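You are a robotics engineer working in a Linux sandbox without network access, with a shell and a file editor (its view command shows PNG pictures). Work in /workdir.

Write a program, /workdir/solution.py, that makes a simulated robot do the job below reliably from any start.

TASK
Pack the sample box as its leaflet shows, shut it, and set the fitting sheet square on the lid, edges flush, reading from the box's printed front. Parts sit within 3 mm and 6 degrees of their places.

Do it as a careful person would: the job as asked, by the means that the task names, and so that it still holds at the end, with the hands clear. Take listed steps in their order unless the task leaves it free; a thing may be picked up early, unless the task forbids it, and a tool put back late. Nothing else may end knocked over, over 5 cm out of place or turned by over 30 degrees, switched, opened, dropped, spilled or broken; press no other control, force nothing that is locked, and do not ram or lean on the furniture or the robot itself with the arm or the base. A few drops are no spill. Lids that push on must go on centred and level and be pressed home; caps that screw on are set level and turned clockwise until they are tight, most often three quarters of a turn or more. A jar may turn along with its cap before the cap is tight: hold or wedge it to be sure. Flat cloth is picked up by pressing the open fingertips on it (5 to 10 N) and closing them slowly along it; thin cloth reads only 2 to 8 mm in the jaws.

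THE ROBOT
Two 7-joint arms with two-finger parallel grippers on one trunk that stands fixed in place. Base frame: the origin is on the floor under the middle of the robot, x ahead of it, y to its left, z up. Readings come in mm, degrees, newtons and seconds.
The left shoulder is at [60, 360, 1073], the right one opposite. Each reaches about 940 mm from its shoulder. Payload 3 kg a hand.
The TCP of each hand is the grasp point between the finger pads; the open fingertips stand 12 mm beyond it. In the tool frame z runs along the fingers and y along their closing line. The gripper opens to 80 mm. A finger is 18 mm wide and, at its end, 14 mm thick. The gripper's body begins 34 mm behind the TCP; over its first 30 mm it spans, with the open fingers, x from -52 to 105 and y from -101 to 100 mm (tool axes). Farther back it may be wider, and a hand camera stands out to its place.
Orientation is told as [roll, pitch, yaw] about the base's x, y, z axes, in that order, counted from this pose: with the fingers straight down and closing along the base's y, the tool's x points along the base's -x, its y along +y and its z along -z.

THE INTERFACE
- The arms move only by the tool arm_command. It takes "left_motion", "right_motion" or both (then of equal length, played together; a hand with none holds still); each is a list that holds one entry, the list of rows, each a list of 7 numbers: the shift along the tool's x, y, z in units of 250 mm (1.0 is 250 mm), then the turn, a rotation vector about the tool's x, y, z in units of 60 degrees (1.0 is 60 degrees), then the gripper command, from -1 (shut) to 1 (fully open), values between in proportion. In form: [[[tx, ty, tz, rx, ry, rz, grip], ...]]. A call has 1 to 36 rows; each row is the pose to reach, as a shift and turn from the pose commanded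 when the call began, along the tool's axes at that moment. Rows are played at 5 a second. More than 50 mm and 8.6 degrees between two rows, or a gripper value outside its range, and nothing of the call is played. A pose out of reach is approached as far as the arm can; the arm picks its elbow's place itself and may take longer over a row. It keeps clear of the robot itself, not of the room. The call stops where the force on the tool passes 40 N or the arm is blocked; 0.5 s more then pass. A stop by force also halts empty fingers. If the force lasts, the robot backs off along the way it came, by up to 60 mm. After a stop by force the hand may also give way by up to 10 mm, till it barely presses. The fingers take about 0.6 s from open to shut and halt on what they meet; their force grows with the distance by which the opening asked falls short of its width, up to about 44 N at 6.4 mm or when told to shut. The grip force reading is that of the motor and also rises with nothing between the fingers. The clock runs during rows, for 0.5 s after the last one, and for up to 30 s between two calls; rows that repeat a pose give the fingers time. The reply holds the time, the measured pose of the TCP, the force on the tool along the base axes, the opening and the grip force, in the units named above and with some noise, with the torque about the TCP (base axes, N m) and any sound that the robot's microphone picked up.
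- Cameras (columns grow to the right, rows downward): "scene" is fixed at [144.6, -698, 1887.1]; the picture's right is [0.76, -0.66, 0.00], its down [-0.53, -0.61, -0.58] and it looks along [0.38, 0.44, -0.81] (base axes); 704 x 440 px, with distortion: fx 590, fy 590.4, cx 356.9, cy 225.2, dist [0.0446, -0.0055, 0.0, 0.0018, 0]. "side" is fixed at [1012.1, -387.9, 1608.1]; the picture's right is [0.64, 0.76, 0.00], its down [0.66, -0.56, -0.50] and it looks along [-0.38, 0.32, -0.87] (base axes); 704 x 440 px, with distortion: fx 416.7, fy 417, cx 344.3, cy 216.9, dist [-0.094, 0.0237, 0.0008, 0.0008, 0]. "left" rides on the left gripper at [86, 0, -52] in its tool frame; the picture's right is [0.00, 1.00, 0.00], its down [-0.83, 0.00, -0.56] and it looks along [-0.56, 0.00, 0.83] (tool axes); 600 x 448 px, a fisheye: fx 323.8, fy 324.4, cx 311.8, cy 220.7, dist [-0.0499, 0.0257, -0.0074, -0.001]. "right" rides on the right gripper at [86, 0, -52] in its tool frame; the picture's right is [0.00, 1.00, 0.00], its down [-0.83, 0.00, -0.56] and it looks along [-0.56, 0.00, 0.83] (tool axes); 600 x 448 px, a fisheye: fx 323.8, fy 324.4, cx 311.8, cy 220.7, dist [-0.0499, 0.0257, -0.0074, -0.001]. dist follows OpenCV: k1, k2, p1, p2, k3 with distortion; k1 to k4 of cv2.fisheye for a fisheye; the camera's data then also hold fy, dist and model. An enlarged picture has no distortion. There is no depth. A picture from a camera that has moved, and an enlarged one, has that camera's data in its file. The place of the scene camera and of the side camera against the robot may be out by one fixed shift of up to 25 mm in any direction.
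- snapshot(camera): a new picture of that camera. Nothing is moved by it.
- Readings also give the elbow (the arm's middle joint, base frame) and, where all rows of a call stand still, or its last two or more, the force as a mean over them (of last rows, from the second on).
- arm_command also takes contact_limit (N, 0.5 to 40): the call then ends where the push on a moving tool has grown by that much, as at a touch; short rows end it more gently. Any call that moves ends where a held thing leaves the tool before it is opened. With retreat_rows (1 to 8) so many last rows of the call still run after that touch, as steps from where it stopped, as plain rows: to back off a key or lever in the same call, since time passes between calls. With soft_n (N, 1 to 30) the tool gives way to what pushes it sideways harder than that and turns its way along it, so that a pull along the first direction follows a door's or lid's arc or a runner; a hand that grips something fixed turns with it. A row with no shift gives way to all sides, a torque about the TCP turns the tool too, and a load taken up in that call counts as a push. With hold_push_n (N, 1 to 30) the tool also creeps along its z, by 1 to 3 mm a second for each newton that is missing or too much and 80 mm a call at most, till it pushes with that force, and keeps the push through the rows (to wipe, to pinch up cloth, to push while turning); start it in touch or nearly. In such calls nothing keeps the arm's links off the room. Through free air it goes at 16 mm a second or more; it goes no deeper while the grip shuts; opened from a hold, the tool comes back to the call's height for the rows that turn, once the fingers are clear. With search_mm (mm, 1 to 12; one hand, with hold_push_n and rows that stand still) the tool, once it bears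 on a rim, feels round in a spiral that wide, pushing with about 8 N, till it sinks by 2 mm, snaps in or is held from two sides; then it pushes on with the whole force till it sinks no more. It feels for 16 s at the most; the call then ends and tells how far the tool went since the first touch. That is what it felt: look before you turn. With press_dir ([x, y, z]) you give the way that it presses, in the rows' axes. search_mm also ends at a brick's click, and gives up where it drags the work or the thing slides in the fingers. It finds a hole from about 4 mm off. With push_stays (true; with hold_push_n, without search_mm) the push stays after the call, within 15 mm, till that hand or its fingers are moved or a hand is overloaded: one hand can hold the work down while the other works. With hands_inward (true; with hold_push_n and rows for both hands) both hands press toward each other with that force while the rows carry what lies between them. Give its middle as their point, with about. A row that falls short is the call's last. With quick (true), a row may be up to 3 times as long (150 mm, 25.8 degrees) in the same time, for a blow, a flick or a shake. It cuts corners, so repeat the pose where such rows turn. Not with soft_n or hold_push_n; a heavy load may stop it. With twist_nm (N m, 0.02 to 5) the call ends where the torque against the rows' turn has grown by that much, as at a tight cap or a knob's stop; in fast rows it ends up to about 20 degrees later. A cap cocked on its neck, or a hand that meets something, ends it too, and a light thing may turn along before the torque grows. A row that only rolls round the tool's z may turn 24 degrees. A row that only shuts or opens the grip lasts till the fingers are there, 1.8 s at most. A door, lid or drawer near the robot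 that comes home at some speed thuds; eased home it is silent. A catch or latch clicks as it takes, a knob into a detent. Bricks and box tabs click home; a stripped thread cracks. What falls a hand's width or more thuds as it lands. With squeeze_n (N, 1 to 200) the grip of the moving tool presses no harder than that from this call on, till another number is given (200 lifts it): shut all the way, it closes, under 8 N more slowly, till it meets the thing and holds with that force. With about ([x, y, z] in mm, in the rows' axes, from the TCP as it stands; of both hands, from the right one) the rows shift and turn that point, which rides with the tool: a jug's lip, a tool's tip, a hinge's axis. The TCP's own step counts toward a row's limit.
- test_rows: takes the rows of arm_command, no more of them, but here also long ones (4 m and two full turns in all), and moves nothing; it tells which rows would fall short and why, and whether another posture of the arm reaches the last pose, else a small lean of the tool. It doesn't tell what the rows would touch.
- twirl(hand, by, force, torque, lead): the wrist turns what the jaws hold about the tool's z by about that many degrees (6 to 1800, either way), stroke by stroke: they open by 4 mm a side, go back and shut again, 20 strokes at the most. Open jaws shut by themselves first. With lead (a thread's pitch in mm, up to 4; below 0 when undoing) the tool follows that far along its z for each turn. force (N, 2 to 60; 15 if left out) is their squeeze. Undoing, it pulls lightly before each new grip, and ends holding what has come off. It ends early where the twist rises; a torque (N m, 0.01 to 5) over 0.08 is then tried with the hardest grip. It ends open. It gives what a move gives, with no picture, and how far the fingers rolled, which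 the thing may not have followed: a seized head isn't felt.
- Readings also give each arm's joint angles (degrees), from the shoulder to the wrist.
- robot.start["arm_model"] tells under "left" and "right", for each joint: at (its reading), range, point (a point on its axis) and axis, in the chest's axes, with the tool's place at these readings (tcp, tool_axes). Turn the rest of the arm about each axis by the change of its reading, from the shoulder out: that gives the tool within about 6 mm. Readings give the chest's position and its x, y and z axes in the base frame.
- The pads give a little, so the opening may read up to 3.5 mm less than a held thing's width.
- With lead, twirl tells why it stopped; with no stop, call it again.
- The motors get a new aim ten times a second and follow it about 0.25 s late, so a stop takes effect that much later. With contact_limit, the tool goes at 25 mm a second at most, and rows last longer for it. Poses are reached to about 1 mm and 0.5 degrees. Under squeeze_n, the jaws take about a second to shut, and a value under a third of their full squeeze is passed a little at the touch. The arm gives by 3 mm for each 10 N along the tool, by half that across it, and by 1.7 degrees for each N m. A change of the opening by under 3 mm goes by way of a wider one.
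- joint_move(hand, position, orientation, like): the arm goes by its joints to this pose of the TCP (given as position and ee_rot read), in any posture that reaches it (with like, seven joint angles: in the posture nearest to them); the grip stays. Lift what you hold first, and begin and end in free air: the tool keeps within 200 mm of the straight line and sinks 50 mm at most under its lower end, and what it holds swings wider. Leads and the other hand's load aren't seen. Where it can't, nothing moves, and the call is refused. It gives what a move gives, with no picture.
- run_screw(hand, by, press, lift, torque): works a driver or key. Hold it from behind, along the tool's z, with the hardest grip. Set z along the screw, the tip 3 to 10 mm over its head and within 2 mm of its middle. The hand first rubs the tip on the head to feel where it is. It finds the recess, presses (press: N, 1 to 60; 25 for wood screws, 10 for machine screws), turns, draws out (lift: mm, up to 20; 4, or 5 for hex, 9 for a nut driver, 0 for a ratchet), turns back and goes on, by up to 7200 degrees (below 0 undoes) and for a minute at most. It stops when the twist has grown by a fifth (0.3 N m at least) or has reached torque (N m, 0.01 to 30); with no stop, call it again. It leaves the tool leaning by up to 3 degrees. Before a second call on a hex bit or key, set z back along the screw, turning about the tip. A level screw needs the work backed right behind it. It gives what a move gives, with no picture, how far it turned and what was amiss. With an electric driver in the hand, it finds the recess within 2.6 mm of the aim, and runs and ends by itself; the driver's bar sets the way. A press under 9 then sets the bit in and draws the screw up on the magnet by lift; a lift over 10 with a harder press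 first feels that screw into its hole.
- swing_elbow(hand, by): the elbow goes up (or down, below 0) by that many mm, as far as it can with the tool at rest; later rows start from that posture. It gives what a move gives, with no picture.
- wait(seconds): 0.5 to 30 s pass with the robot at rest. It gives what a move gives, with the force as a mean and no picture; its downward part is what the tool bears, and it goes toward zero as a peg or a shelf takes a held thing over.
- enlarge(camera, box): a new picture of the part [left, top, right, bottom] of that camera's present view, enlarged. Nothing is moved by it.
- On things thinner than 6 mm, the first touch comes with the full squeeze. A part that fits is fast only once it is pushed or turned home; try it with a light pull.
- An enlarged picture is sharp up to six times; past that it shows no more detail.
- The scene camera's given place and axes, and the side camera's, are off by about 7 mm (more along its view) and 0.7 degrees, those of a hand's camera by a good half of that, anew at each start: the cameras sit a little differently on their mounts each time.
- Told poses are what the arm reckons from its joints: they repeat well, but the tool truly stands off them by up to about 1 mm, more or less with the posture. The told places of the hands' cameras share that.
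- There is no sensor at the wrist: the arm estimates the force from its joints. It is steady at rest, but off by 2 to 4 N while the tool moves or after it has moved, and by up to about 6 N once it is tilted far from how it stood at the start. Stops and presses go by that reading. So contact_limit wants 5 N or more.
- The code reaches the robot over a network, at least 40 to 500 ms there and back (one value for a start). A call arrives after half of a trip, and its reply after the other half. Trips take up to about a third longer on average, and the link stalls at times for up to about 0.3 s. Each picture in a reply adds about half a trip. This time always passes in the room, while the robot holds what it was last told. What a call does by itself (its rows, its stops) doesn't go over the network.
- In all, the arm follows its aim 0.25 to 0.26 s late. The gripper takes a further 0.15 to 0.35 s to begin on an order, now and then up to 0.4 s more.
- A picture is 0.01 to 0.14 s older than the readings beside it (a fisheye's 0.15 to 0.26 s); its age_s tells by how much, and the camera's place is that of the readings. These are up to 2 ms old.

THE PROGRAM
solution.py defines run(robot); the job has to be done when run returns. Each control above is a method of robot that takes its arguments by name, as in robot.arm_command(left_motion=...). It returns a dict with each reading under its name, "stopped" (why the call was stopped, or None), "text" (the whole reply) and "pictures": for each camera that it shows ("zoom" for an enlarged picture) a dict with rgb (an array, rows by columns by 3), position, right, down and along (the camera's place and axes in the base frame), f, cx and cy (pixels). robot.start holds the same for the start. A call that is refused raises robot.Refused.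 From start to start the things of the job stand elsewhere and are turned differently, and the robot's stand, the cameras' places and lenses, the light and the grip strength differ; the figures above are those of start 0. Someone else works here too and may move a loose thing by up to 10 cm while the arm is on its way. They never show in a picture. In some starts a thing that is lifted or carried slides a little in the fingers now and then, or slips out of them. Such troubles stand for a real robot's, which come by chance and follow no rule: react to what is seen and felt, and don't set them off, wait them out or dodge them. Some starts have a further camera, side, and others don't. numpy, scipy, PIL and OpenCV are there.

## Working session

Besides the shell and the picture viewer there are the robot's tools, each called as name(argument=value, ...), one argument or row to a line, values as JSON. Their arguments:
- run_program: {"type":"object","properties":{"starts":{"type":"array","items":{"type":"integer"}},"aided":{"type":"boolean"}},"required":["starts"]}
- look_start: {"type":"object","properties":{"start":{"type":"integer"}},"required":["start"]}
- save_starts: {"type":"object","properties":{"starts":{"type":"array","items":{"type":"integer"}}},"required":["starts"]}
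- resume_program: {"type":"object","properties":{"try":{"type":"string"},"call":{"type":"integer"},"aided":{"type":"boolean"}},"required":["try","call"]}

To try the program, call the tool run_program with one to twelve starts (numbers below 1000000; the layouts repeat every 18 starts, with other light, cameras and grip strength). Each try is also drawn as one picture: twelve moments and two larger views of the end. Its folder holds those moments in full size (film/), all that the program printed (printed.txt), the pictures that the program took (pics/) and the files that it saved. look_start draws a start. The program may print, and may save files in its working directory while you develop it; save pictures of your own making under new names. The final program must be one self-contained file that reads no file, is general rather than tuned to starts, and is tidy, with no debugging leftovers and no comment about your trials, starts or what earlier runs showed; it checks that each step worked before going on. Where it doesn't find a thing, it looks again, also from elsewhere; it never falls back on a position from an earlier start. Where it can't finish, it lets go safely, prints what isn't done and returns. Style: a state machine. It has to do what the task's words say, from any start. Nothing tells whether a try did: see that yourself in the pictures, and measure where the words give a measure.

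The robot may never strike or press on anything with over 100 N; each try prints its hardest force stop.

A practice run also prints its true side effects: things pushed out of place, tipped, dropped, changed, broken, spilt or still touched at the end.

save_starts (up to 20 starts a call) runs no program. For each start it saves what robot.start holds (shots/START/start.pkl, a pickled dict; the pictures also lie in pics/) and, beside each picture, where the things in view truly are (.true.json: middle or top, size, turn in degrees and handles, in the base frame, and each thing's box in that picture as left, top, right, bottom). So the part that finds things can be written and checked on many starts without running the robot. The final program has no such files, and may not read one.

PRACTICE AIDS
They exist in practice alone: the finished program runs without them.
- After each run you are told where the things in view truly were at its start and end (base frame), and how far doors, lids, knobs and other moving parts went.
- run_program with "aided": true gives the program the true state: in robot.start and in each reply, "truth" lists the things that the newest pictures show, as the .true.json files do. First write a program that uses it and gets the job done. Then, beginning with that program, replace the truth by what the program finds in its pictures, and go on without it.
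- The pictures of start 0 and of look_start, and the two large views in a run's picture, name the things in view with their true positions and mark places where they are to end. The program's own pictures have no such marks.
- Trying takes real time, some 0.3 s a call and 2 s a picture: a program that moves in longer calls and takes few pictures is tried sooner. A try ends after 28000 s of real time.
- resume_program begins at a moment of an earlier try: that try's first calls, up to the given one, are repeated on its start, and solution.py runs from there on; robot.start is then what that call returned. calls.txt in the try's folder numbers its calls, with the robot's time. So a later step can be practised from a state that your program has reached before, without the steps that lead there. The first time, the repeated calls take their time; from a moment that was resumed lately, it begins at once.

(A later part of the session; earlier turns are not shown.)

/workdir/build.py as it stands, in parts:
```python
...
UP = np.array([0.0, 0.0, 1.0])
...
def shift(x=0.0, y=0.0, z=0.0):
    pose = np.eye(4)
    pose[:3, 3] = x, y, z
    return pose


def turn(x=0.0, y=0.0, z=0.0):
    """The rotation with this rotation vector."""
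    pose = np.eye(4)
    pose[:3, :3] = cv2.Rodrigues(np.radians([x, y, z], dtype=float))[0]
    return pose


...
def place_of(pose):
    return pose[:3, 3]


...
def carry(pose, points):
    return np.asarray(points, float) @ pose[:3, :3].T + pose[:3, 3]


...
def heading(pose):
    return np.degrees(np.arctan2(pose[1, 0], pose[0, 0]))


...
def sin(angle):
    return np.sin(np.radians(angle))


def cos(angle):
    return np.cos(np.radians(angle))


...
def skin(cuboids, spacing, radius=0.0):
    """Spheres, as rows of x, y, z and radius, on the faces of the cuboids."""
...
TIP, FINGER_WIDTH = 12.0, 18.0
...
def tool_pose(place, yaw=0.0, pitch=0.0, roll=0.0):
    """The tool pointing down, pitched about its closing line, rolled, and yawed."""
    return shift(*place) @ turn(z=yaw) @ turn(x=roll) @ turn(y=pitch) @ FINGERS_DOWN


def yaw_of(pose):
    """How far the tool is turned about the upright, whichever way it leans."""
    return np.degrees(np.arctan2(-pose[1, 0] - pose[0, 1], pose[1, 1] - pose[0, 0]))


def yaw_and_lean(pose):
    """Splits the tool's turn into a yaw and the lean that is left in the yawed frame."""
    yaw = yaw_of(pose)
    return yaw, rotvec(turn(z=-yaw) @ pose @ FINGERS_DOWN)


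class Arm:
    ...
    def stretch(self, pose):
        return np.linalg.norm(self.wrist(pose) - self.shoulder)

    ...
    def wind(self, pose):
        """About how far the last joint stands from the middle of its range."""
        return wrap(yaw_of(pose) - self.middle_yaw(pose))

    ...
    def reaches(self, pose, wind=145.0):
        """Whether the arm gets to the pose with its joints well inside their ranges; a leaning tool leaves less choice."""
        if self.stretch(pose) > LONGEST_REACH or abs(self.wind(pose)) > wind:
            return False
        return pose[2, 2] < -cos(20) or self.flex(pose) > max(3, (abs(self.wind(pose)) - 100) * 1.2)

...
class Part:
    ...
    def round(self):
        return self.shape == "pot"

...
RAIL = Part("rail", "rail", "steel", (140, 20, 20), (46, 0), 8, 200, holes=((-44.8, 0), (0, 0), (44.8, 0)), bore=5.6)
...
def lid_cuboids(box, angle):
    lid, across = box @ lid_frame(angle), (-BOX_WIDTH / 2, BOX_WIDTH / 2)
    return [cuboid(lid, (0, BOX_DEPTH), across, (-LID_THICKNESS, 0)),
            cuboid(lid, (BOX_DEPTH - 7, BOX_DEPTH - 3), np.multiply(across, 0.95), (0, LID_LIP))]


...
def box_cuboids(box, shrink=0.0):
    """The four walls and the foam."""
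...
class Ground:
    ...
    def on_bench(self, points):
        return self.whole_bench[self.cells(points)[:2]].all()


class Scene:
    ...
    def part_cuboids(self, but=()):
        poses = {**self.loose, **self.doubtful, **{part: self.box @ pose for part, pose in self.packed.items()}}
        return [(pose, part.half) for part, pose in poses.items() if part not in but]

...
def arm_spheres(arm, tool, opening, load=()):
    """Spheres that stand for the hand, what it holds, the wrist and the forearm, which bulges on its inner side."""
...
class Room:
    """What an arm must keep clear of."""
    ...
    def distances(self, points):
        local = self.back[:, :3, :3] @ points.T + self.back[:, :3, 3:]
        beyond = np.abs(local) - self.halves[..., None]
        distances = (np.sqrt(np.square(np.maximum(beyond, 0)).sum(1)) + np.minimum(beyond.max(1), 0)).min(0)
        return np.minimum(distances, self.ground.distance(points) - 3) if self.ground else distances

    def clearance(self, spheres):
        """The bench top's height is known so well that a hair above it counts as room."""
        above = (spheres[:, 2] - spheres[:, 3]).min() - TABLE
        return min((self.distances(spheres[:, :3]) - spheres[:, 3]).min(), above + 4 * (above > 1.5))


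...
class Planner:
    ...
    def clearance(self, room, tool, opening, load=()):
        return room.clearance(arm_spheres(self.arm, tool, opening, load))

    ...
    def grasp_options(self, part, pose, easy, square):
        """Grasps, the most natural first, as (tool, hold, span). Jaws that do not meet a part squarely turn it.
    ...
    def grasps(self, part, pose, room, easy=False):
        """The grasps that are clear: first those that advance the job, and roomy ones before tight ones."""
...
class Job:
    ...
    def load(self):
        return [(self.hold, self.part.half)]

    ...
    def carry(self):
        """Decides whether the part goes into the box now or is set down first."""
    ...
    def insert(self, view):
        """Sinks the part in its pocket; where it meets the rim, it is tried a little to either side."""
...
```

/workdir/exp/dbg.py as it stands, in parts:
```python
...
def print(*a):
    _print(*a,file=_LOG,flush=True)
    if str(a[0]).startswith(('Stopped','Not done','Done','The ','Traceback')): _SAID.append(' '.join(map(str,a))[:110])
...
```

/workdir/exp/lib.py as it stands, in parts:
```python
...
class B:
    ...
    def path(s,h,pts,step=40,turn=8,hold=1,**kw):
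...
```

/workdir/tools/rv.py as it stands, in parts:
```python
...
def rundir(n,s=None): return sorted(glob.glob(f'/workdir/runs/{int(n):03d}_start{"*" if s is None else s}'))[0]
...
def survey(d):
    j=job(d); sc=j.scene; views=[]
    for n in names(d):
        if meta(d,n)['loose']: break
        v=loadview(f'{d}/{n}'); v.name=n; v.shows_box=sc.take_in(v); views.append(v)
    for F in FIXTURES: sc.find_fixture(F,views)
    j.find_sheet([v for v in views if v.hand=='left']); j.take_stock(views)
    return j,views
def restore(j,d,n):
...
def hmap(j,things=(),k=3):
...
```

```bash
cd /workdir && grep -n "class Ground" -A95 src/40_scene.py | head -150; grep -n "def review" -A45 src/40_scene.py; grep -n "def map_ground" -A22 src/40_scene.py
```

```text
23:class Ground:
24-    """A map of the bench and of the most that unknown things can rise above it.
25-
26-    A place is free where some camera has looked through it at bare ground.
27-    """
28-
29-    def __init__(self, box):
30-        self.frame = box
31-        self.points = plane(box, *MAP_ZONE, 0.0, MAP_CELL)
32-        self.heights = np.full(self.points.shape[:2], MAP_HEIGHTS[-1])
33-        self.bench, self.whole_bench = np.zeros((2, *self.heights.shape), bool)
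34-        self.distances = None
35-        self.clear(box, (-BOX_DEPTH / 2 - 10, 1.5 * BOX_DEPTH), (-BOX_WIDTH / 2 - 15, BOX_WIDTH / 2 + 15))
36-
37-    def clear(self, frame, x, y):
38-        """Marks a stretch on which all that stands is known."""
39-        local = carry(inverse(frame), self.points)
40-        self.heights[patch(local[..., 0] - np.mean(x), local[..., 1] - np.mean(y), np.ptp(x) / 2, np.ptp(y) / 2)] = 0
41-
42-    def carve(self, view, low_things):
43-        bare = view.bare()
44-        for pose, half in low_things:
45-            corners = view.pixels(carry(pose, CORNERS * (half + 4)))
46-            cv2.fillConvexPoly(bare, cv2.convexHull(corners.astype(np.int32)), 1)
47-        for height in MAP_HEIGHTS:
48-            doubted = np.flatnonzero(self.heights > height)
49-            points = self.points.reshape(-1, 3)[doubted] + [0, 0, height]
50-            pixels = view.pixels(points)
51-            hit = view.framed(pixels)
52-            hit[hit] = bare[tuple(pixels[hit, ::-1].astype(int).T)] > 0
53-            hit[hit] = ~screened(view.eye, points[hit], view.blinds)
54-            self.heights.flat[doubted[hit]] = height if height > MAP_HEIGHTS[0] else 0
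55-        self.bench |= view.sees(self.points) & (view.sample(view.pixels(self.points), view.shows("bench") * bare) > 0.5)
56-        self.whole_bench = ndimage.binary_closing(self.bench, np.ones((13, 13)))
57-        self.distances = None
58-
59-    def cells(self, points):
60-        local = (carry(inverse(self.frame), points) - [MAP_ZONE[0][0], MAP_ZONE[1][0], 0]) / MAP_CELL
61-        top = np.array([*self.heights.shape, MAP_HEIGHTS[-1] / MAP_CELL + 10]) - 1
62-        return tuple(np.moveaxis(np.clip(np.rint(local), 0, top).astype(int), -1, 0))
63-
64-    def distance(self, points):
65-        if self.distances is None:
66-            levels = np.arange(MAP_HEIGHTS[-1] / MAP_CELL + 10) * MAP_CELL
67-            heights = ndimage.grey_closing(ndimage.grey_opening(self.heights, 3), 9)
68-            self.distances = ndimage.distance_transform_edt(levels >= heights[..., None], MAP_CELL) - MAP_CELL / 2
69-        return self.distances[self.cells(points)]
70-
71-    def on_bench(self, points):
72-        return self.whole_bench[self.cells(points)[:2]].all()
73-
74-
75-class Scene:
76-    """The things of the job, as the hands' cameras have seen them.
77-
78-    The box and the errors of both cameras' mounts are estimated together, from every picture
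79-    that shows the box. It is astray when a picture that should show it does not, and covered once
80-    the sheet lies on it. A part is packed, loose, doubtful (about there, but to be looked at) or missing;
81-    it counts as upset from the first doubt until it has been seen upright again.
82-    """
83-
84-    def __init__(self):
85-        self.state = np.zeros(16)
86-        self.cover = spread([3.5] * 3, [0.5] * 3, [3.5] * 3, [0.5] * 3, [6, 6, 0.5, 3])
87-        self.bench = {}
88-        self.ground = None
89-        self.lid, self.covered, self.astray = LID_OPEN, False, False
90-        self.loose, self.doubtful, self.packed = {}, {}, {}
91-        self.upset = set()
92-        self.sheet = self.rest = None
93-        self.fixtures = []
94-
95-    @property
96-    def box(self):
97-        return shift(*self.state[12:15]) @ turn(z=self.state[15])
98-
99-    @property
100-    def sheet_place(self):
101-        """Where the sheet's face belongs: on the lid, with its heading toward the hinge."""
102-        return self.box @ shift(z=LID_TOP + SHEET_THICKNESS) @ turn(z=-90)
103-
104-    def part_cuboids(self, but=()):
105-        poses = {**self.loose, **self.doubtful, **{part: self.box @ pose for part, pose in self.packed.items()}}
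106-        return [(pose, part.half) for part, pose in poses.items() if part not in but]
107-
108-    def sheet_cuboids(self):
109-        """The sheet, and the rest that it lay on."""
110-        x, y = SHEET_LENGTH / 2, SHEET_WIDTH / 2
111-        sheet = [] if self.sheet is None else [cuboid(self.sheet, (-x, x), (-y, y), (-SHEET_THICKNESS, 0))]
112-        return sheet + ([] if self.rest is None else [(self.rest, np.array(REST_SIZE) / 2 + [4, 8, 0])])
113-
114-    def screens(self, but=()):
115-        """What may hide a part from a camera."""
116-        return (box_cuboids(self.box, 0.7) + lid_cuboids(self.box, self.lid) + self.part_cuboids(but)
117-                + self.sheet_cuboids() + self.fixtures)
118-
343:    def review(self, view):
344-        """Checks on the loose parts that lie in plain view."""
345-        for part, pose in list(self.loose.items()):
346-            if np.linalg.norm(place_of(pose) - view.eye) < 330 and view.sees(part.painted(pose), self.screens([part])).mean() > 0.7:
347-                seen = self.sight(part, pose, [view])
348-                if seen and self.marked(part, seen[1], view) is not False:
349-                    self.loose[part] = seen[1]
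350-                else:
351-                    self.doubt(part, pose)
352-
353-    def doubt(self, part, pose):
354-        self.loose.pop(part, None)
355-        self.doubtful[part] = pose
356-        self.upset.add(part)
357-
358-    def fit_held(self, part, hold, view):
359-        """The part's pose in the tool, which may have slid or twisted between the pads, or None.
360-
361-        Behind a wall of the box, it is taken to sit as it did.
362-        """
363-        def relative(_, step):
364-            return inverse(view.mount) @ nudge(step) @ hold
365-
366-        best, screens = None, box_cuboids(self.box, 0.7)
367-        edges = carry(view.true_tool @ hold, part.outline(place_of(inverse(hold) @ view.mount))[:, 0])
368-        if view.sees(edges, screens[1:]).sum() < 0.5 * view.sees(edges).sum():
369-            return hold
370-        for doubts in ((1.0, 0.3, 0.3, 0.3, 0.6, 0.3), (4.0, 0.3, 2.5, 0.3, 5.0, 0.3), (4.0, 0.8, 3.0, 4.0, 12.0, 2.0)):
371-            fit = align([view], part.outline, relative, spread(doubts), screens)
372-            if fit.matched > 20 and fit.share > 0.5 and (best is None or fit.score > 1.1 * best.score):
373-                best = fit
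374-        return best and nudge(best.step) @ hold
375-
376-    def fit_in_box(self, part, view):
377-        """The pose of a part that was let go in its pocket, or None unless it lies flat on the floor of it."""
378-        seat = self.box @ part.seat()
379-        yaw = 0.01 if part.round else 1.0
380-
381-        def relative(_, step):
382-            return inverse(view.pose) @ seat @ nudge(step)
383-
384-        flat, free = (align([view], part.outline, relative, cover, self.screens([part]))
385-                      for cover in (spread(1.3, 1.3, 0.2, 0.2, 0.2, yaw), spread(2.5, 2.5, 4.0, 6.0, 6.0, 2 * yaw)))
386-        level = flat.score > 0.8 * free.score or free.step[2] + np.abs(np.radians(free.step[3:5])) @ part.half[1::-1] < 4
387-        seated = level and flat.share > 0.5 and np.linalg.norm(flat.step[:2]) < (3.9 if part is RAIL else 2.7)
388-        return seat @ nudge(flat.step) if seated else None
127:    def map_ground(self, view):
128-        self.ground.carve(view, [cuboid(self.box, (-BOX_DEPTH / 2, BOX_DEPTH / 2), (-BOX_WIDTH / 2, BOX_WIDTH / 2), (0, BOX_HEIGHT))]
129-                          + self.part_cuboids() + self.sheet_cuboids())
130-
131-    # The box and its lid
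132-
133-    def box_stands_at(self, pose):
134-        return gap(pose, self.box)[0] < 5 and not self.astray
135-
136-    def doubt_box(self, push):
137-        self.cover = self.cover + spread([0] * 12, push, push, 0, push / 3)
138-
139-    def take_in(self, view):
140-        """Places a new picture and balances its colours; tells whether it shows the box."""
141-        view.mount = view.mount @ nudge(self.state[MOUNTS[view.hand]])
142-        view.pose = view.tool @ view.mount
143-        view.balance(self.bench.get(view.hand, np.median(view.rgb, (0, 1))))
144-        there = self.ground is not None and self.follow_box(view)
145-        if not there and not self.find_box(view):
146-            return False
147-        points = plane(self.box, (-100, 250), (-300, 170), 0.0, 8.0)
148-        points = points[view.sees(points, box_cuboids(self.box, -8) + self.screens())]
149-        if len(points) > 400:
```

```bash
cd /workdir && cat > /tmp/t1.py <<'E'
import sys; sys.path.insert(0,'/workdir/tools')
from rv import *
d=rundir(51,103)
j,views=survey(d); sc=j.scene
v,m=restore(j,d,'v045')
pl=j.planners[j.right]; arm=j.right
pose=shift(892,-344,740)@turn(z=46)
print(sc.loose.get(RAIL), RAIL.size)
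sc.loose[RAIL]=pose if RAIL not in sc.loose else sc.loose[RAIL]
pose=sc.loose[RAIL]
room=pl.room([RAIL])
print('fixtures',[(np.round(place_of(p)),np.round(h),round(heading(p))) for p,h in sc.fixtures])
for adv in (True,False):
    c=Counter()
    for tool,hold,span in pl.grasp_options(RAIL,pose,False,adv):
        if not arm.reaches(tool): c['reach']+=1; continue
        c['ok']+=1
        sp=arm_spheres(arm,tool,span+9)
        a=Room(box_cuboids(sc.box)+lid_cuboids(sc.box,sc.lid)+sc.part_cuboids([RAIL])+sc.fixtures).clearance(sp); b=room.clearance(sp)
        if c['ok']<15: print(np.round(place_of(tool)),np.round(yaw_and_lean(tool)[1]),round(yaw_of(tool)),round(arm.stretch(tool)),round(a,1),round(b,1))
        c['known clear']+=a>2; c['all clear']+=b>2
    print(adv,c)
im,H=hmap(j,[{'centre':[892,-344,740],'yaw':heading(pose),'size':np.array(RAIL.size)}],4)
a=cv2.imread(d+'/v026.png'); b=cv2.imread(d+'/v045.png')
h=max(im.shape[0],896); o=np.zeros((h,im.shape[1]+600,3),np.uint8); o[:im.shape[0],:im.shape[1]]=im; o[:448,im.shape[1]:]=a; o[448:896,im.shape[1]:]=b
cv2.imwrite('/tmp/a.png',o)
E
rm -f /tmp/a.png; python3 /tmp/t1.py
```

```text
None (140, 20, 20)
fixtures [(array([ 665., -337.,  763.]), array([125.,  27.,  33.]), 0), (array([ 665., -337.,  773.]), array([110.,  19.,  43.]), 0), (array([ 677., -462.,  776.]), array([138.,  65.,  46.]), 0), (array([976.,  50., 838.]), array([ 76., 212., 142.]), 2)]
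[ 892. -344.  754.] [ -0. -24.  -0.] 46 706 -24.0 -45.0
[ 892. -344.  755.] [ -0. -24.  -0.] 46 706 -24.0 -45.0
[ 892. -344.  749.] [ -0. -24.  -0.] 46 707 -24.0 -45.0
[ 892. -344.  754.] [  0. -36.   0.] 46 692 -23.5 -36.0
[ 892. -344.  755.] [  0. -36.   0.] 46 692 -24.5 -36.0
[ 892. -344.  749.] [  0. -36.   0.] 46 693 -19.6 -36.0
[ 892. -344.  754.] [  0. -48.   0.] 46 684 -35.6 -35.6
[ 892. -344.  755.] [  0. -48.   0.] 46 684 -34.6 -34.6
[ 892. -344.  749.] [  0. -48.   0.] 46 685 -40.6 -40.6
True Counter({'reach': 57, 'ok': 9, 'known clear': np.int64(0), 'all clear': np.int64(0)})
[ 892. -344.  754.] [ -0. -24.  -0.] 46 706 -24.0 -45.0
[ 892. -344.  755.] [ -0. -24.  -0.] 46 706 -24.0 -45.0
[ 892. -344.  749.] [ -0. -24.  -0.] 46 707 -24.0 -45.0
[ 892. -344.  754.] [ -5. -16.   0.] 47 709 -23.3 -24.1
[ 892. -344.  754.] [  0. -36.   0.] 46 692 -23.5 -36.0
[ 892. -344.  749.] [ -5. -16.   0.] 47 710 -23.3 -24.1
[ 878. -358.  754.] [  0. -16.   0.] 46 706 -32.5 -48.6
[ 892. -344.  755.] [  0. -36.   0.] 46 692 -24.5 -36.0
[ 878. -358.  755.] [  0. -16.   0.] 46 706 -32.5 -48.6
[ 892. -344.  754.] [ -5. -24.  -0.] 47 697 -25.5 -28.1
[ 892. -344.  749.] [  0. -36.   0.] 46 693 -19.6 -36.0
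[ 878. -358.  749.] [  0. -16.   0.] 46 707 -32.5 -48.6
[ 892. -344.  749.] [-10.  -8.   0.] 47 715 -15.9 -15.9
[ 878. -358.  754.] [-5. -8. -0.] 46 710 -29.9 -29.9
False Counter({'reach': 2874, 'ok': 360, 'known clear': np.int64(0), 'all clear': np.int64(0)})
```

View /tmp/a.png

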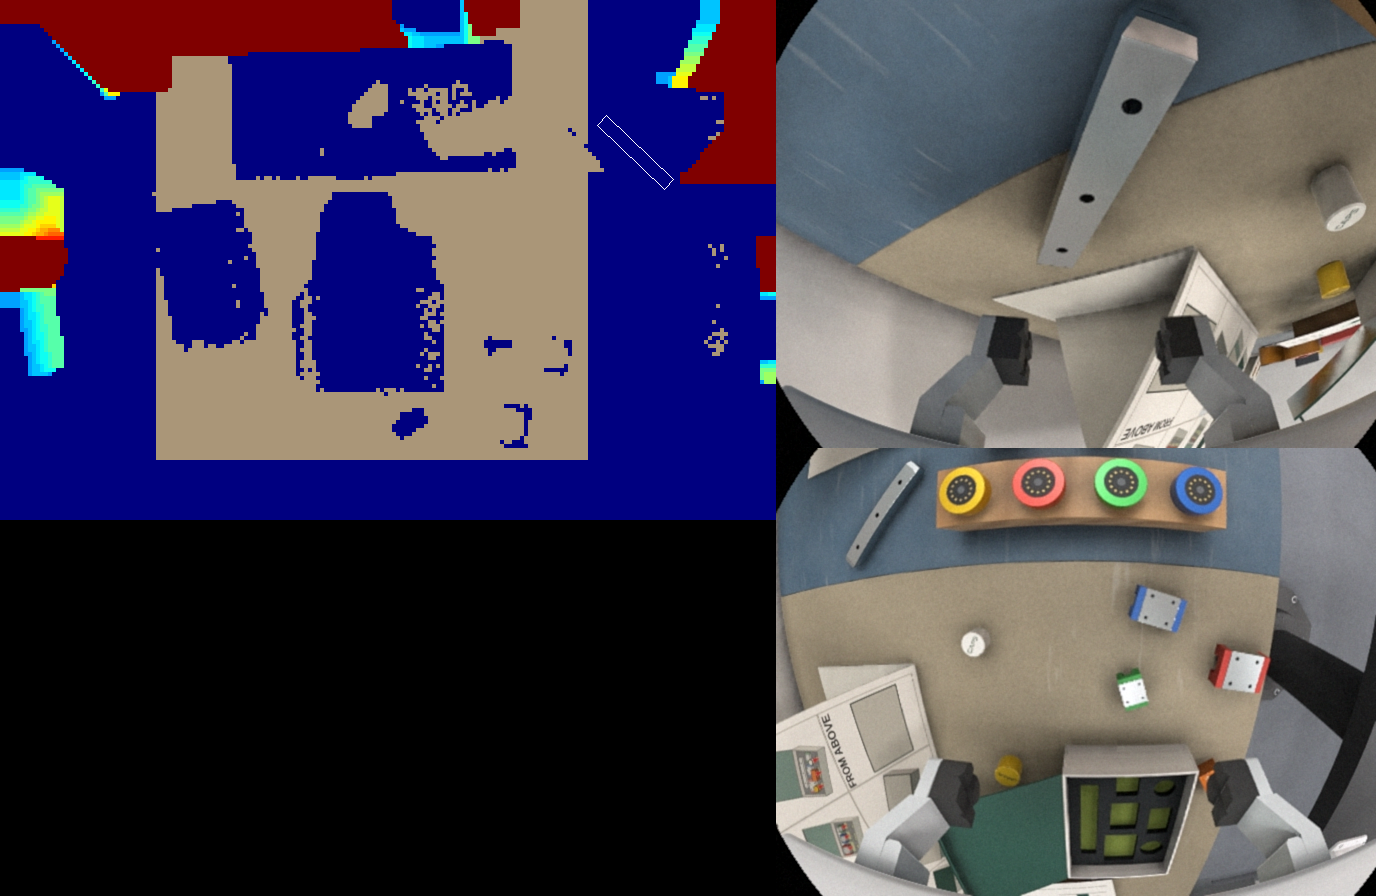

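```bash
cd /workdir && ls shots/13/pics; python3 - <<'E'
import json,glob
for f in sorted(glob.glob('/workdir/shots/13/pics/*scene*.true.json')):
    for t in json.load(open(f)) if isinstance(json.load(open(f)),list) else json.load(open(f))['things']: print(t)
E
cat src/20_things.py | sed -n 1,200p
```

```text
000_left.json
000_left.png
000_left.true.json
000_right.json
000_right.png
000_right.true.json
000_scene.json
000_scene.png
000_scene.true.json
000_side.json
000_side.png
000_side.true.json
{'name': 'white sample box', 'centre': [607.0, 49.0, 759.0], 'size': [214.0, 152.0, 58.0], 'yaw': -90.0, 'tilt': 0, 'foot_top_z': [730.0, 788.0], 'box': [334, 145, 440, 242]}
{'name': 'sample rail', 'centre': [881.0, -265.0, 740.0], 'size': [140.0, 20.0, 20.0], 'yaw': 42.0, 'tilt': 0, 'foot_top_z': [730.0, 750.0], 'box': [403, 349, 488, 379]}
{'name': 'large show block', 'centre': [484.0, -164.0, 743.0], 'size': [62.0, 44.0, 26.0], 'yaw': 172.0, 'tilt': 0, 'foot_top_z': [730.0, 756.0], 'box': [271, 219, 308, 251]}
{'name': 'medium show block', 'centre': [588.0, -228.0, 741.0], 'size': [50.0, 34.0, 23.0], 'yaw': 165.0, 'tilt': 0, 'foot_top_z': [730.0, 753.0], 'box': [298, 262, 328, 292]}
{'name': 'small show block', 'centre': [608.0, -138.0, 740.0], 'size': [38.0, 26.0, 20.0], 'yaw': -72.0, 'tilt': 0, 'foot_top_z': [730.0, 750.0], 'box': [337, 240, 354, 262]}
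{'name': 'yellow grease pot', 'centre': [755.0, -25.0, 744.0], 'size': [32.0, 32.0, 28.0], 'yaw': -23.0, 'tilt': 0, 'foot_top_z': [730.0, 758.0], 'box': [426, 232, 442, 250]}
{'name': 'white cap pot', 'centre': [775.0, -192.0, 743.0], 'size': [26.0, 26.0, 26.0], 'yaw': -119.0, 'tilt': 0, 'foot_top_z': [730.0, 756.0], 'box': [400, 295, 415, 313]}
{'name': 'orange seal pack', 'centre': [488.0, -4.0, 742.0], 'size': [50.0, 28.0, 24.0], 'yaw': -60.0, 'tilt': 0, 'foot_top_z': [730.0, 754.0], 'box': [325, 181, 338, 203]}
{'name': 'fitting sheet', 'centre': [705.0, 288.0, 765.0], 'size': [210.0, 148.0, 1.0], 'yaw': 10.0, 'tilt': 0, 'foot_top_z': [765.0, 766.0], 'box': [419, 121, 515, 174]}
{'name': 'blue camera head', 'centre': [572.0, -338.0, 779.0], 'size': [40.0, 40.0, 74.0], 'yaw': -90.0, 'tilt': 0, 'foot_top_z': [742.0, 816.0], 'box': [255, 282, 280, 307]}
{'name': 'green magnet head', 'centre': [634.0, -338.0, 781.0], 'size': [40.0, 40.0, 70.0], 'yaw': -90.0, 'tilt': 0, 'foot_top_z': [746.0, 816.0], 'box': [284, 297, 309, 324]}
{'name': 'red probe head', 'centre': [696.0, -338.0, 775.0], 'size': [40.0, 40.0, 81.0], 'yaw': -90.0, 'tilt': 0, 'foot_top_z': [735.0, 816.0], 'box': [315, 314, 340, 341]}
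{'name': 'sample box lid', 'centre': [753.0, 49.0, 827.0], 'handles': [[814.0, 49.0, 862.0]], 'moves': 'turns', 'axis': [0.0, 1.0, 0.0], 'pivot': [683.0, 49.0, 788.0], 'now': 150.0, 'shut_open': [0.0, 150.0], 'box': [397, 154, 504, 225]}
{'name': 'tool block', 'centre': [665.0, -338.0, 763.0], 'size': [54.0, 250.0, 66.0], 'yaw': -90.0, 'tilt': 0, 'foot_top_z': [730.0, 796.0], 'box': [244, 280, 386, 390]}
{'name': 'sheet rest', 'centre': [705.0, 288.0, 747.0], 'size': [85.0, 145.0, 35.0], 'yaw': -74.0, 'tilt': 0, 'foot_top_z': [730.0, 765.0], 'box': [435, 159, 457, 165]}
{'name': 'yellow nozzle head', 'centre': [758.0, -338.0, 776.0], 'size': [40.0, 40.0, 80.0], 'yaw': -90.0, 'tilt': 0, 'foot_top_z': [736.0, 816.0], 'box': [348, 331, 373, 359]}
# ---------------------------------------------------------------- the things

TABLE = 730.0
BOX_DEPTH, BOX_WIDTH, BOX_HEIGHT, WALL = 152.0, 214.0, 58.0, 3.0
FOAM_TOP, POCKET_FLOOR, POCKET_PLAY, SEAT = 34.0, 25.0, 1.0, 24.3
LID_THICKNESS, LID_LIP = 2.5, 20.0
LID_TOP = BOX_HEIGHT + LID_THICKNESS
LID_OPEN, LID_AJAR = 150.0, 22.0
SHEET_LENGTH, SHEET_WIDTH, SHEET_THICKNESS = 210.0, 148.0, 1.0
REST_SIZE = 145.0, 85.0, 35.0
LEAFLET_LEAN = 20.0
RACK_HEADS = {"blue": -93, "green": -31, "red": 31, "yellow": 93}

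ANY, DARKER, LIGHTER = np.zeros(3), -unit(np.ones(3)), unit(np.ones(3))
LESS_OLIVE = unit(np.array([-0.7, -1.0, 0.2]))


def edge(points, along, across, tint=ANY):
    """Edge samples: a point, the edge's way, the way across it and how the colour changes that way."""
    return np.stack(np.broadcast_arrays(points, along, across, tint), 1).astype(float)


def stroke(start, end, across, tint=ANY, spacing=3.0):
    start, end = np.array(start, float), np.array(end, float)
    length = np.linalg.norm(end - start)
    count = int(np.clip(length / spacing, 3, 24))
    inset = min(2.5, length / 5) / length
    return edge(start + np.outer(np.linspace(inset, 1 - inset, count), end - start), unit(end - start), across, tint)


def rectangle(x, y, z, half_x, half_y, tint=ANY, spacing=3.0):
    corners = np.array([[1, -1, 0], [1, 1, 0], [-1, 1, 0], [-1, -1, 0]])
    points = corners * [half_x, half_y, 0] + [x, y, z]
    return np.concatenate([stroke(points[i - 1], points[i], (corners[i - 1] + corners[i]) / 2, tint, spacing)
                           for i in range(4)])


def circle(x, y, z, radius, count, tint=ANY):
    angles = np.arange(count) * 360.0 / count
    out = np.stack([cos(angles), sin(angles), 0 * angles], 1)
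    return edge(out * radius + [x, y, z], np.cross([0, 0, 1], out), out, tint)


def facing(edges, eye):
    """How far the upright face under each sample is turned to the eye, as a cosine."""
    return (unit(eye - edges[:, 0]) * edges[:, 2]).sum(1)


def cuboid_edges(half, eye):
    """The outline and the creases of a cuboid; a crease beside a face seen edge-on is left out."""
    found = []
    for along in range(3):
        for signs in ((1, 1), (1, -1), (-1, 1), (-1, -1)):
            normals = np.delete(np.eye(3), along, 0) * np.array(signs)[:, None]
            middle, reach = normals.sum(0) * half, np.eye(3)[along] * half
            low, high = sorted(normals @ unit(eye - middle))
            if low < 0 < high or low > 0.1:
                found.append(stroke(middle - reach, middle + reach, normals.sum(0)))
    return found


def block_edges(half, eye):
    """A show block's steel body and its two end caps, which are a little lower and narrower."""
    x, y, z = half
    body, drop = 0.72 * x + 0.15, 0.45
    caps = np.concatenate(cuboid_edges(half - [0, 0.4, drop], eye + [0, 0, drop]))
    caps[:, 0, 2] -= drop
    found = [caps[(np.abs(caps[:, 0, 0]) > body) | (caps[:, 0, 2] < 0) | (eye[2] <= z)]]
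    side = np.sign(eye[1]) * y
    if unit(eye - [0, side, 0])[1] * np.sign(side) > 0.5:
        found += [stroke((end * body, side, -z), (end * body, side, z), (end, 0, 0)) for end in (1, -1)]
    return found + [rectangle(0, 0, z, body, y - 0.15)] * int(eye[2] > z)


def pack_edges(half, eye):
    """The pack is a carton, a shade smaller than its nominal size."""
    return cuboid_edges(half - [0.35, 0.35, 0.2], eye)


def pot_edges(half, eye):
    """A pot's lid and, below it, the body, which is a little narrower and bevelled at its foot."""
    radius, _, z = half
    lid, foot = circle(0, 0, z, radius - 0.2, 40), circle(0, 0, 3.0 - z, radius - 0.55, 24)
    found = [lid if eye[2] > z else lid[facing(lid, eye) > 0.15],
             foot[facing(foot, eye) > 0.15] if eye[2] > -z else circle(0, 0, -z, radius - 1.9, 32)]
    if abs(unit(eye)[2]) < cos(45):
        bearing, aside = np.degrees([np.arctan2(eye[1], eye[0]), np.arccos(radius / np.hypot(*eye[:2]))])
        for out in (turn(z=bearing + side * aside)[:3, 0] for side in (1, -1)):
            found.append(stroke(out * (radius - 0.55) - UP * z, out * (radius - 0.2) + UP * z, out, spacing=1.5))
    return found


def rail_edges(half, eye):
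    """The rail's head, its narrower foot, and the tapers that lead to its end faces."""
    x, y, z = half
    halves = [cuboid(np.eye(4), (5.1 - x, x - 5.1), (-width, width), (0, height)) for width, height in ((y, z), (0.8 * y, -z))]
    found = []
    for pose, size in halves:
        edges = np.concatenate(cuboid_edges(size, eye - place_of(pose)))
        edges[:, 0] += place_of(pose)
        found.append(edges)
    tip = 0.75 * z
    for end in (x, -x):
        found += [stroke((end, -width, height), (end, width, height), (end / x, 0, height / tip), spacing=2.0)
                  for width, height in ((tip, tip), (0.8 * tip, -tip))]
        found += [stroke((end, side * tip, 0), (end, side * tip, tip), (end / x, side, 0)) for side in (1, -1)]
    edges = np.concatenate(found)
    solids = [(pose, size - 0.15) for pose, size in halves] + [(np.eye(4), np.array([x - 0.15, 0.8 * tip, tip]))]
    (_, aside, up), lengthwise = edges[:, 0].T, edges[:, 1, 0] != 0
    faint = (up == 0) & (np.abs(aside) < y) | (up < tip) & ~lengthwise & (unit(eye)[2] > 0.5)
    return [edges[~screened(eye, edges[:, 0], solids) & ~faint]]


def patch(x, y, half_x, half_y):
    return (np.abs(x) <= half_x) & (np.abs(y) <= half_y)


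@dataclass(frozen=True)
class Part:
    """A part to pack. Its frame lies in its middle, with x along it and z up.

    depth is how far the fingertips reach down its sides on the way into the box, squeeze how hard they hold.
    Rounded edges make a held part look farther from the camera than it is, by recess.
    """
    name: str
    shape: str
    colour: str
    size: tuple
    pocket: tuple
    depth: float
    squeeze: float
    cap: float = 0.0
    holes: tuple = ()
    bore: float = 0.0
    recess: float = 0.0

    @property
    def half(self):
        return np.array(self.size) / 2

    @property
    def round(self):
        return self.shape == "pot"

    @property
    def rests(self):
        """The ways in which it can lie, upright first."""
        return [turn(), turn(x=180), turn(y=90)] + [turn(y=-90), turn(x=90), turn(x=-90)] * (not self.round)

    def turns(self, pose):
        """How many quarter turns between the jaws it takes to set it upright."""
        up = pose[2, :3]
        axis = np.abs(up).argmax()
        if axis == 2:
            return 0 if up[2] > 0 else 2
        return 1 if self.size[1 - axis] <= WIDEST_GRASP else 2

    def aloft(self, pose):
        """Whether it lies too high to rest on the bench alone."""
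        return pose[2, 3] > TABLE + self.half[np.abs(pose[2, :3]).argmax()] + 2.5

    def grounded(self, attitude):
        """Its pose in this attitude with its lowest point at height 0."""
        up = attitude[2, :3]
        return shift(z=np.abs([np.hypot(*up[:2]), 0, up[2]] if self.round else up) @ self.half) @ attitude

    def seat(self, above=0.0):
        """Its place in the box's frame."""
        return shift(*self.pocket, SEAT + self.half[2] + above) @ turn(z=90)

    def outline(self, eye):
        z = self.half[2]
        found = {"pot": pot_edges, "rail": rail_edges, "block": block_edges, "pack": pack_edges}[self.shape](self.half, eye)
        if eye[2] > z:
            found += [circle(*hole, z, self.bore / 2, 8, LIGHTER) for hole in self.holes]
        return np.concatenate(found)

    def pattern(self, rest):
        """For each of its colours, where that shows from above in this rest and where it must not."""
        half_x, half_y, _ = np.abs(rest[:3, :3]) @ self.half
        lengthwise = abs(rest[0, 0]) > 0.5

        def pattern(x, y):
            beyond = np.hypot(x, y) - half_x if self.round and lengthwise else np.maximum(np.abs(x) - half_x, np.abs(y) - half_y)
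            body, around = beyond < -0.5, (beyond > 2) & (beyond < 9)
            if not (self.cap and lengthwise):
                return {self.colour: (body, around)}
            middle = body & (np.abs(x) < half_x - self.cap)
            return {self.colour: (body & ~middle, middle | around), "steel": (middle, around)}
        return pattern

    def coat(self):
        """For each of its colours, points just under the surface that has it."""
        points = skin([(np.eye(4), self.half - 1)], 5.0)[:, :3]
        if self.round:
            points[:, :2] = unit(points[:, :2]) * np.abs(points[:, :2]).max(1, keepdims=True)
        bare = np.abs(points[:, 0]) < self.half[0] - self.cap
        return {self.colour: points[~bare], "steel": points[bare][::3]} if self.cap else {self.colour: points}

    def painted(self, pose):
```

```bash
cd /workdir && rm -f /tmp/a.png && python3 - <<'E'
import cv2,glob,numpy as np
fs=sorted(glob.glob('/workdir/shots/13/pics/*.png'))
ims=[cv2.imread(f) for f in fs if 'scene' in f or 'side' in f]
d='/workdir/runs/051_start103/'
b=[cv2.imread(d+n+'.png') for n in ('v036','v039')]
top=np.hstack([cv2.resize(i,(704,440)) for i in (ims+ims)[:2]])
bot=np.hstack([cv2.copyMakeBorder(i,0,0,52,52,0) for i in b])
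cv2.imwrite('/tmp/a.png',np.vstack([top,bot]))
E
```

```text
(no output)
```

View /tmp/a.png

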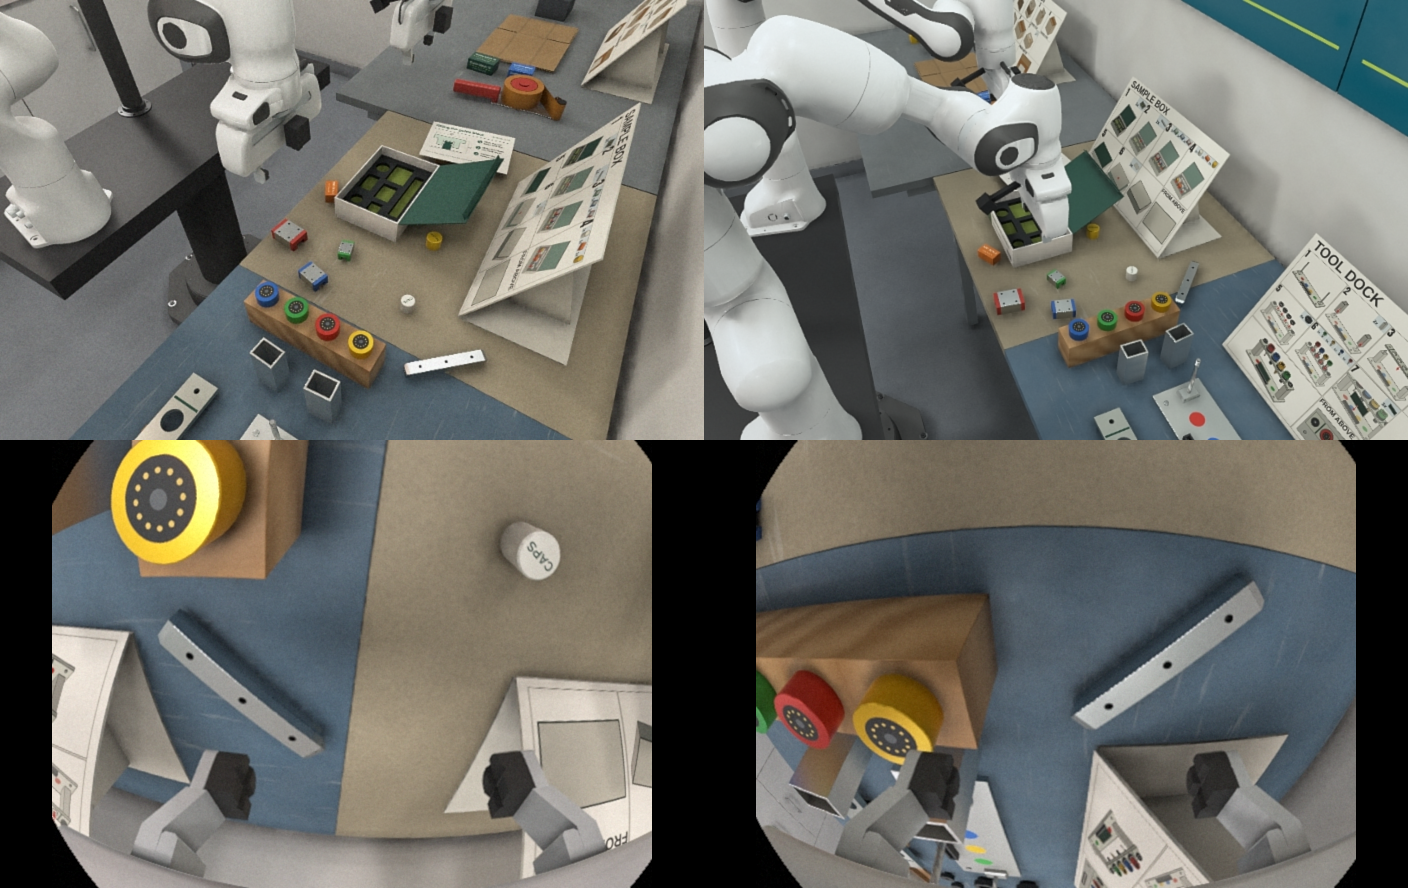

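```bash
cd /workdir && cat > /tmp/t2.py <<'E'
import sys; sys.path.insert(0,'/workdir/tools')
from rv import *
d=rundir(51,103)
j,views=survey(d); sc=j.scene
v,m=restore(j,d,'v045')
pl=j.planners[j.right]; arm=j.right; part=RAIL
pose=shift(892,-344,740)@turn(z=46); sc.loose[RAIL]=pose
room=pl.room([RAIL]); height=10
known=Room(box_cuboids(sc.box)+lid_cuboids(sc.box,sc.lid)+sc.part_cuboids([RAIL])+sc.fixtures)
for pitch,along in product((0,-15,15,-30,30,-45,45),(0,30,-30,55,-55)):
    out=[]
    for yaw in range(0,360,15):
        tool=tool_pose(carry(pose,(along,0,0))+UP*height,yaw,pitch)@shift(9*np.sign(pitch),0,-TIP)
        if arm.reaches(tool,145):
            c=[min(pl.clearance(r,shift(z=up)@tool,0) for up in (0,25,55)) for r in (known,room)]
            if c[0]>0: out.append((yaw,round(arm.wind(tool)),round(arm.stretch(tool)),round(c[0]),round(c[1])))
    print(pitch,along,out)
body=skin([(pose,part.half)],8)[:,:3]; print(room.distances(body).min())
for length in (30,50,75,100,130):
    o=[]
    for way in range(0,360,20):
        slides=[shift(far*cos(way),far*sin(way)) for far in np.linspace(0,length,8)]
        o.append((way,int(sc.ground.on_bench(place_of(slides[-1]@pose))),round(min(room.distances(carry(s,body)).min() for s in slides)),int(any(pl.grasps(part,slides[-1]@pose,room,True)))))
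    print(length,[x for x in o if x[2]>2])
E
python3 /tmp/t2.py; grep -n "FIXTURES" -B32 src/20_things.py | sed -n 1,70p
```

```text
0 0 []
0 30 []
0 -30 []
0 55 []
0 -55 []
-15 0 []
-15 30 []
-15 -30 []
-15 55 []
-15 -55 []
15 0 [(165, 118, 713, 18, -8), (180, 134, 711, 24, -8)]
15 30 []
15 -30 [(165, 120, 692, 0, -8), (180, 135, 691, 12, -8)]
15 55 []
15 -55 []
-30 0 []
-30 30 [(330, -80, 708, 12, -2), (345, -64, 700, 4, -8)]
-30 -30 []
-30 55 []
-30 -55 []
30 0 []
30 30 [(150, 100, 708, 12, -2), (165, 116, 700, 15, -8)]
30 -30 []
30 55 []
30 -55 []
-45 0 []
-45 30 []
-45 -30 []
-45 55 []
-45 -55 []
45 0 []
45 30 [(135, 82, 705, 4, 4), (150, 99, 689, 11, 4)]
45 -30 []
45 55 [(150, 98, 708, 2, 2)]
45 -55 []
6.0
30 [(0, 0, 6, 0), (20, 0, 6, 0), (40, 0, 6, 0), (60, 0, 6, 0), (80, 0, 6, 0), (100, 0, 6, 0), (120, 0, 6, 0), (140, 0, 6, 0), (160, 0, 6, 0)]
50 [(0, 0, 6, 0), (20, 0, 6, 0), (40, 0, 6, 0), (60, 0, 6, 0), (80, 0, 6, 0), (100, 0, 6, 0), (120, 0, 6, 0), (140, 0, 6, 0), (160, 0, 5, 0)]
75 [(0, 0, 6, 0), (20, 0, 6, 0), (40, 0, 6, 0), (60, 0, 6, 0), (80, 1, 6, 0), (100, 1, 6, 0), (120, 0, 6, 0)]
100 [(0, 0, 6, 0), (20, 0, 6, 0), (40, 0, 6, 0), (60, 1, 6, 0), (80, 1, 6, 0), (100, 1, 6, 0), (120, 1, 4, 0)]
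130 [(20, 0, 6, 0), (40, 1, 6, 0), (60, 1, 6, 0), (120, 1, 3, 0)]
316-
317-def rack_pattern(x, y):
318-    rings = {colour: np.abs(np.hypot(x - at, y) - 16) < 3.5 for colour, at in RACK_HEADS.items()}
319-    return {colour: (ring, np.abs(np.hypot(x - RACK_HEADS[colour], y) - 16) > 8) for colour, ring in rings.items()}
320-
321-
322-def rack_outline(eye):
323-    top = rectangle(0, 0, 66, 125, 27, spacing=6.0)
324-    return np.concatenate([top[facing(top, eye) > 0]] + [circle(at, 0, 86, 20, 20) for at in RACK_HEADS.values()])
325-
326-
327-def rack_cuboids(pose):
328-    """The wooden block, the tool heads in it, and the posts of the dock behind it."""
329-    return [cuboid(pose, (-125, 125), (-27, 27), (0, 66)), cuboid(pose, (-110, 110), (-19, 19), (0, 86)),
330-            cuboid(pose, (-125, 150), (-190, -60), (0, 92))]
331-
332-
333-def leaflet_pattern(x, y):
334-    paper, around = patch(x - 14, y, 12, 205), patch(x, y, 26, 245) & ~patch(x - 30, y, 34, 222)
335-    return {"steel": (paper, around), "bench": (around, paper)}
336-
337-
338-def leaflet_outline(_):
339-    sides = [stroke((0, side * 210, 0), (100 * sin(LEAFLET_LEAN), side * 210, 100 * cos(LEAFLET_LEAN)), (0, side, 0), DARKER)
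340-             for side in (1, -1)]
341-    return np.concatenate(sides + [stroke((0, y, 0), (0, y + 140, 0), (-1, 0, 0), DARKER) for y in (-210, -70, 70)])
342-
343-
344-def leaflet_cuboids(pose):
345-    return [cuboid(pose @ turn(y=LEAFLET_LEAN), (-3, 150), (-212, 212), (0, 283))]
346-
347-
348:FIXTURES = (Fixture(rack_pattern, 130, 86, ((-260, 400), (-640, -200)), rack_outline, rack_cuboids, ((-190, 175), (-190, 90))),
```

```bash
cd /workdir && for s in $(seq 0 17); do for d in $(ls -d runs/0[3-5]*_start* ); do n=${d##*start}; if [ $((n%18)) = $s ] && [ -f $d/v022.json ]; then echo $d; fi; done | tail -1; done; ls runs | sed 's/_start.*//' | sort | uniq -c | tr '\n' ' '; ls runs/048_start1008; grep -rl "moved" runs/04[0-9]_start*/ --include=*.txt | head
```

```text
runs/045_start72
runs/045_start73
runs/045_start74
runs/045_start75
runs/045_start76
runs/045_start77
runs/045_start78
runs/045_start79
runs/051_start98
runs/046_start81
runs/050_start154
runs/051_start101
runs/046_start84
runs/051_start103
runs/046_start86
runs/046_start87
runs/046_start88
runs/046_start89
      1 002       1 003       1 004       1 005       1 006       1 007       2 008      10 009       1 010       1 011       3 012       1 013       1 014       1 015       1 016       1 017       1 018       1 019       1 020       3 021       1 022       4 023       2 024      12 025       1 026       6 027       7 028       1 029       1 030       2 031       1 032       6 033       2 034       2 035       1 036       3 037      12 038       2 039       4 040       4 041       1 042       5 043       6 044       9 045       9 046      10 047       9 048      10 049       8 050       4 051 calls.txt
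film
film.png
pics
printed.txt
solution.py
```

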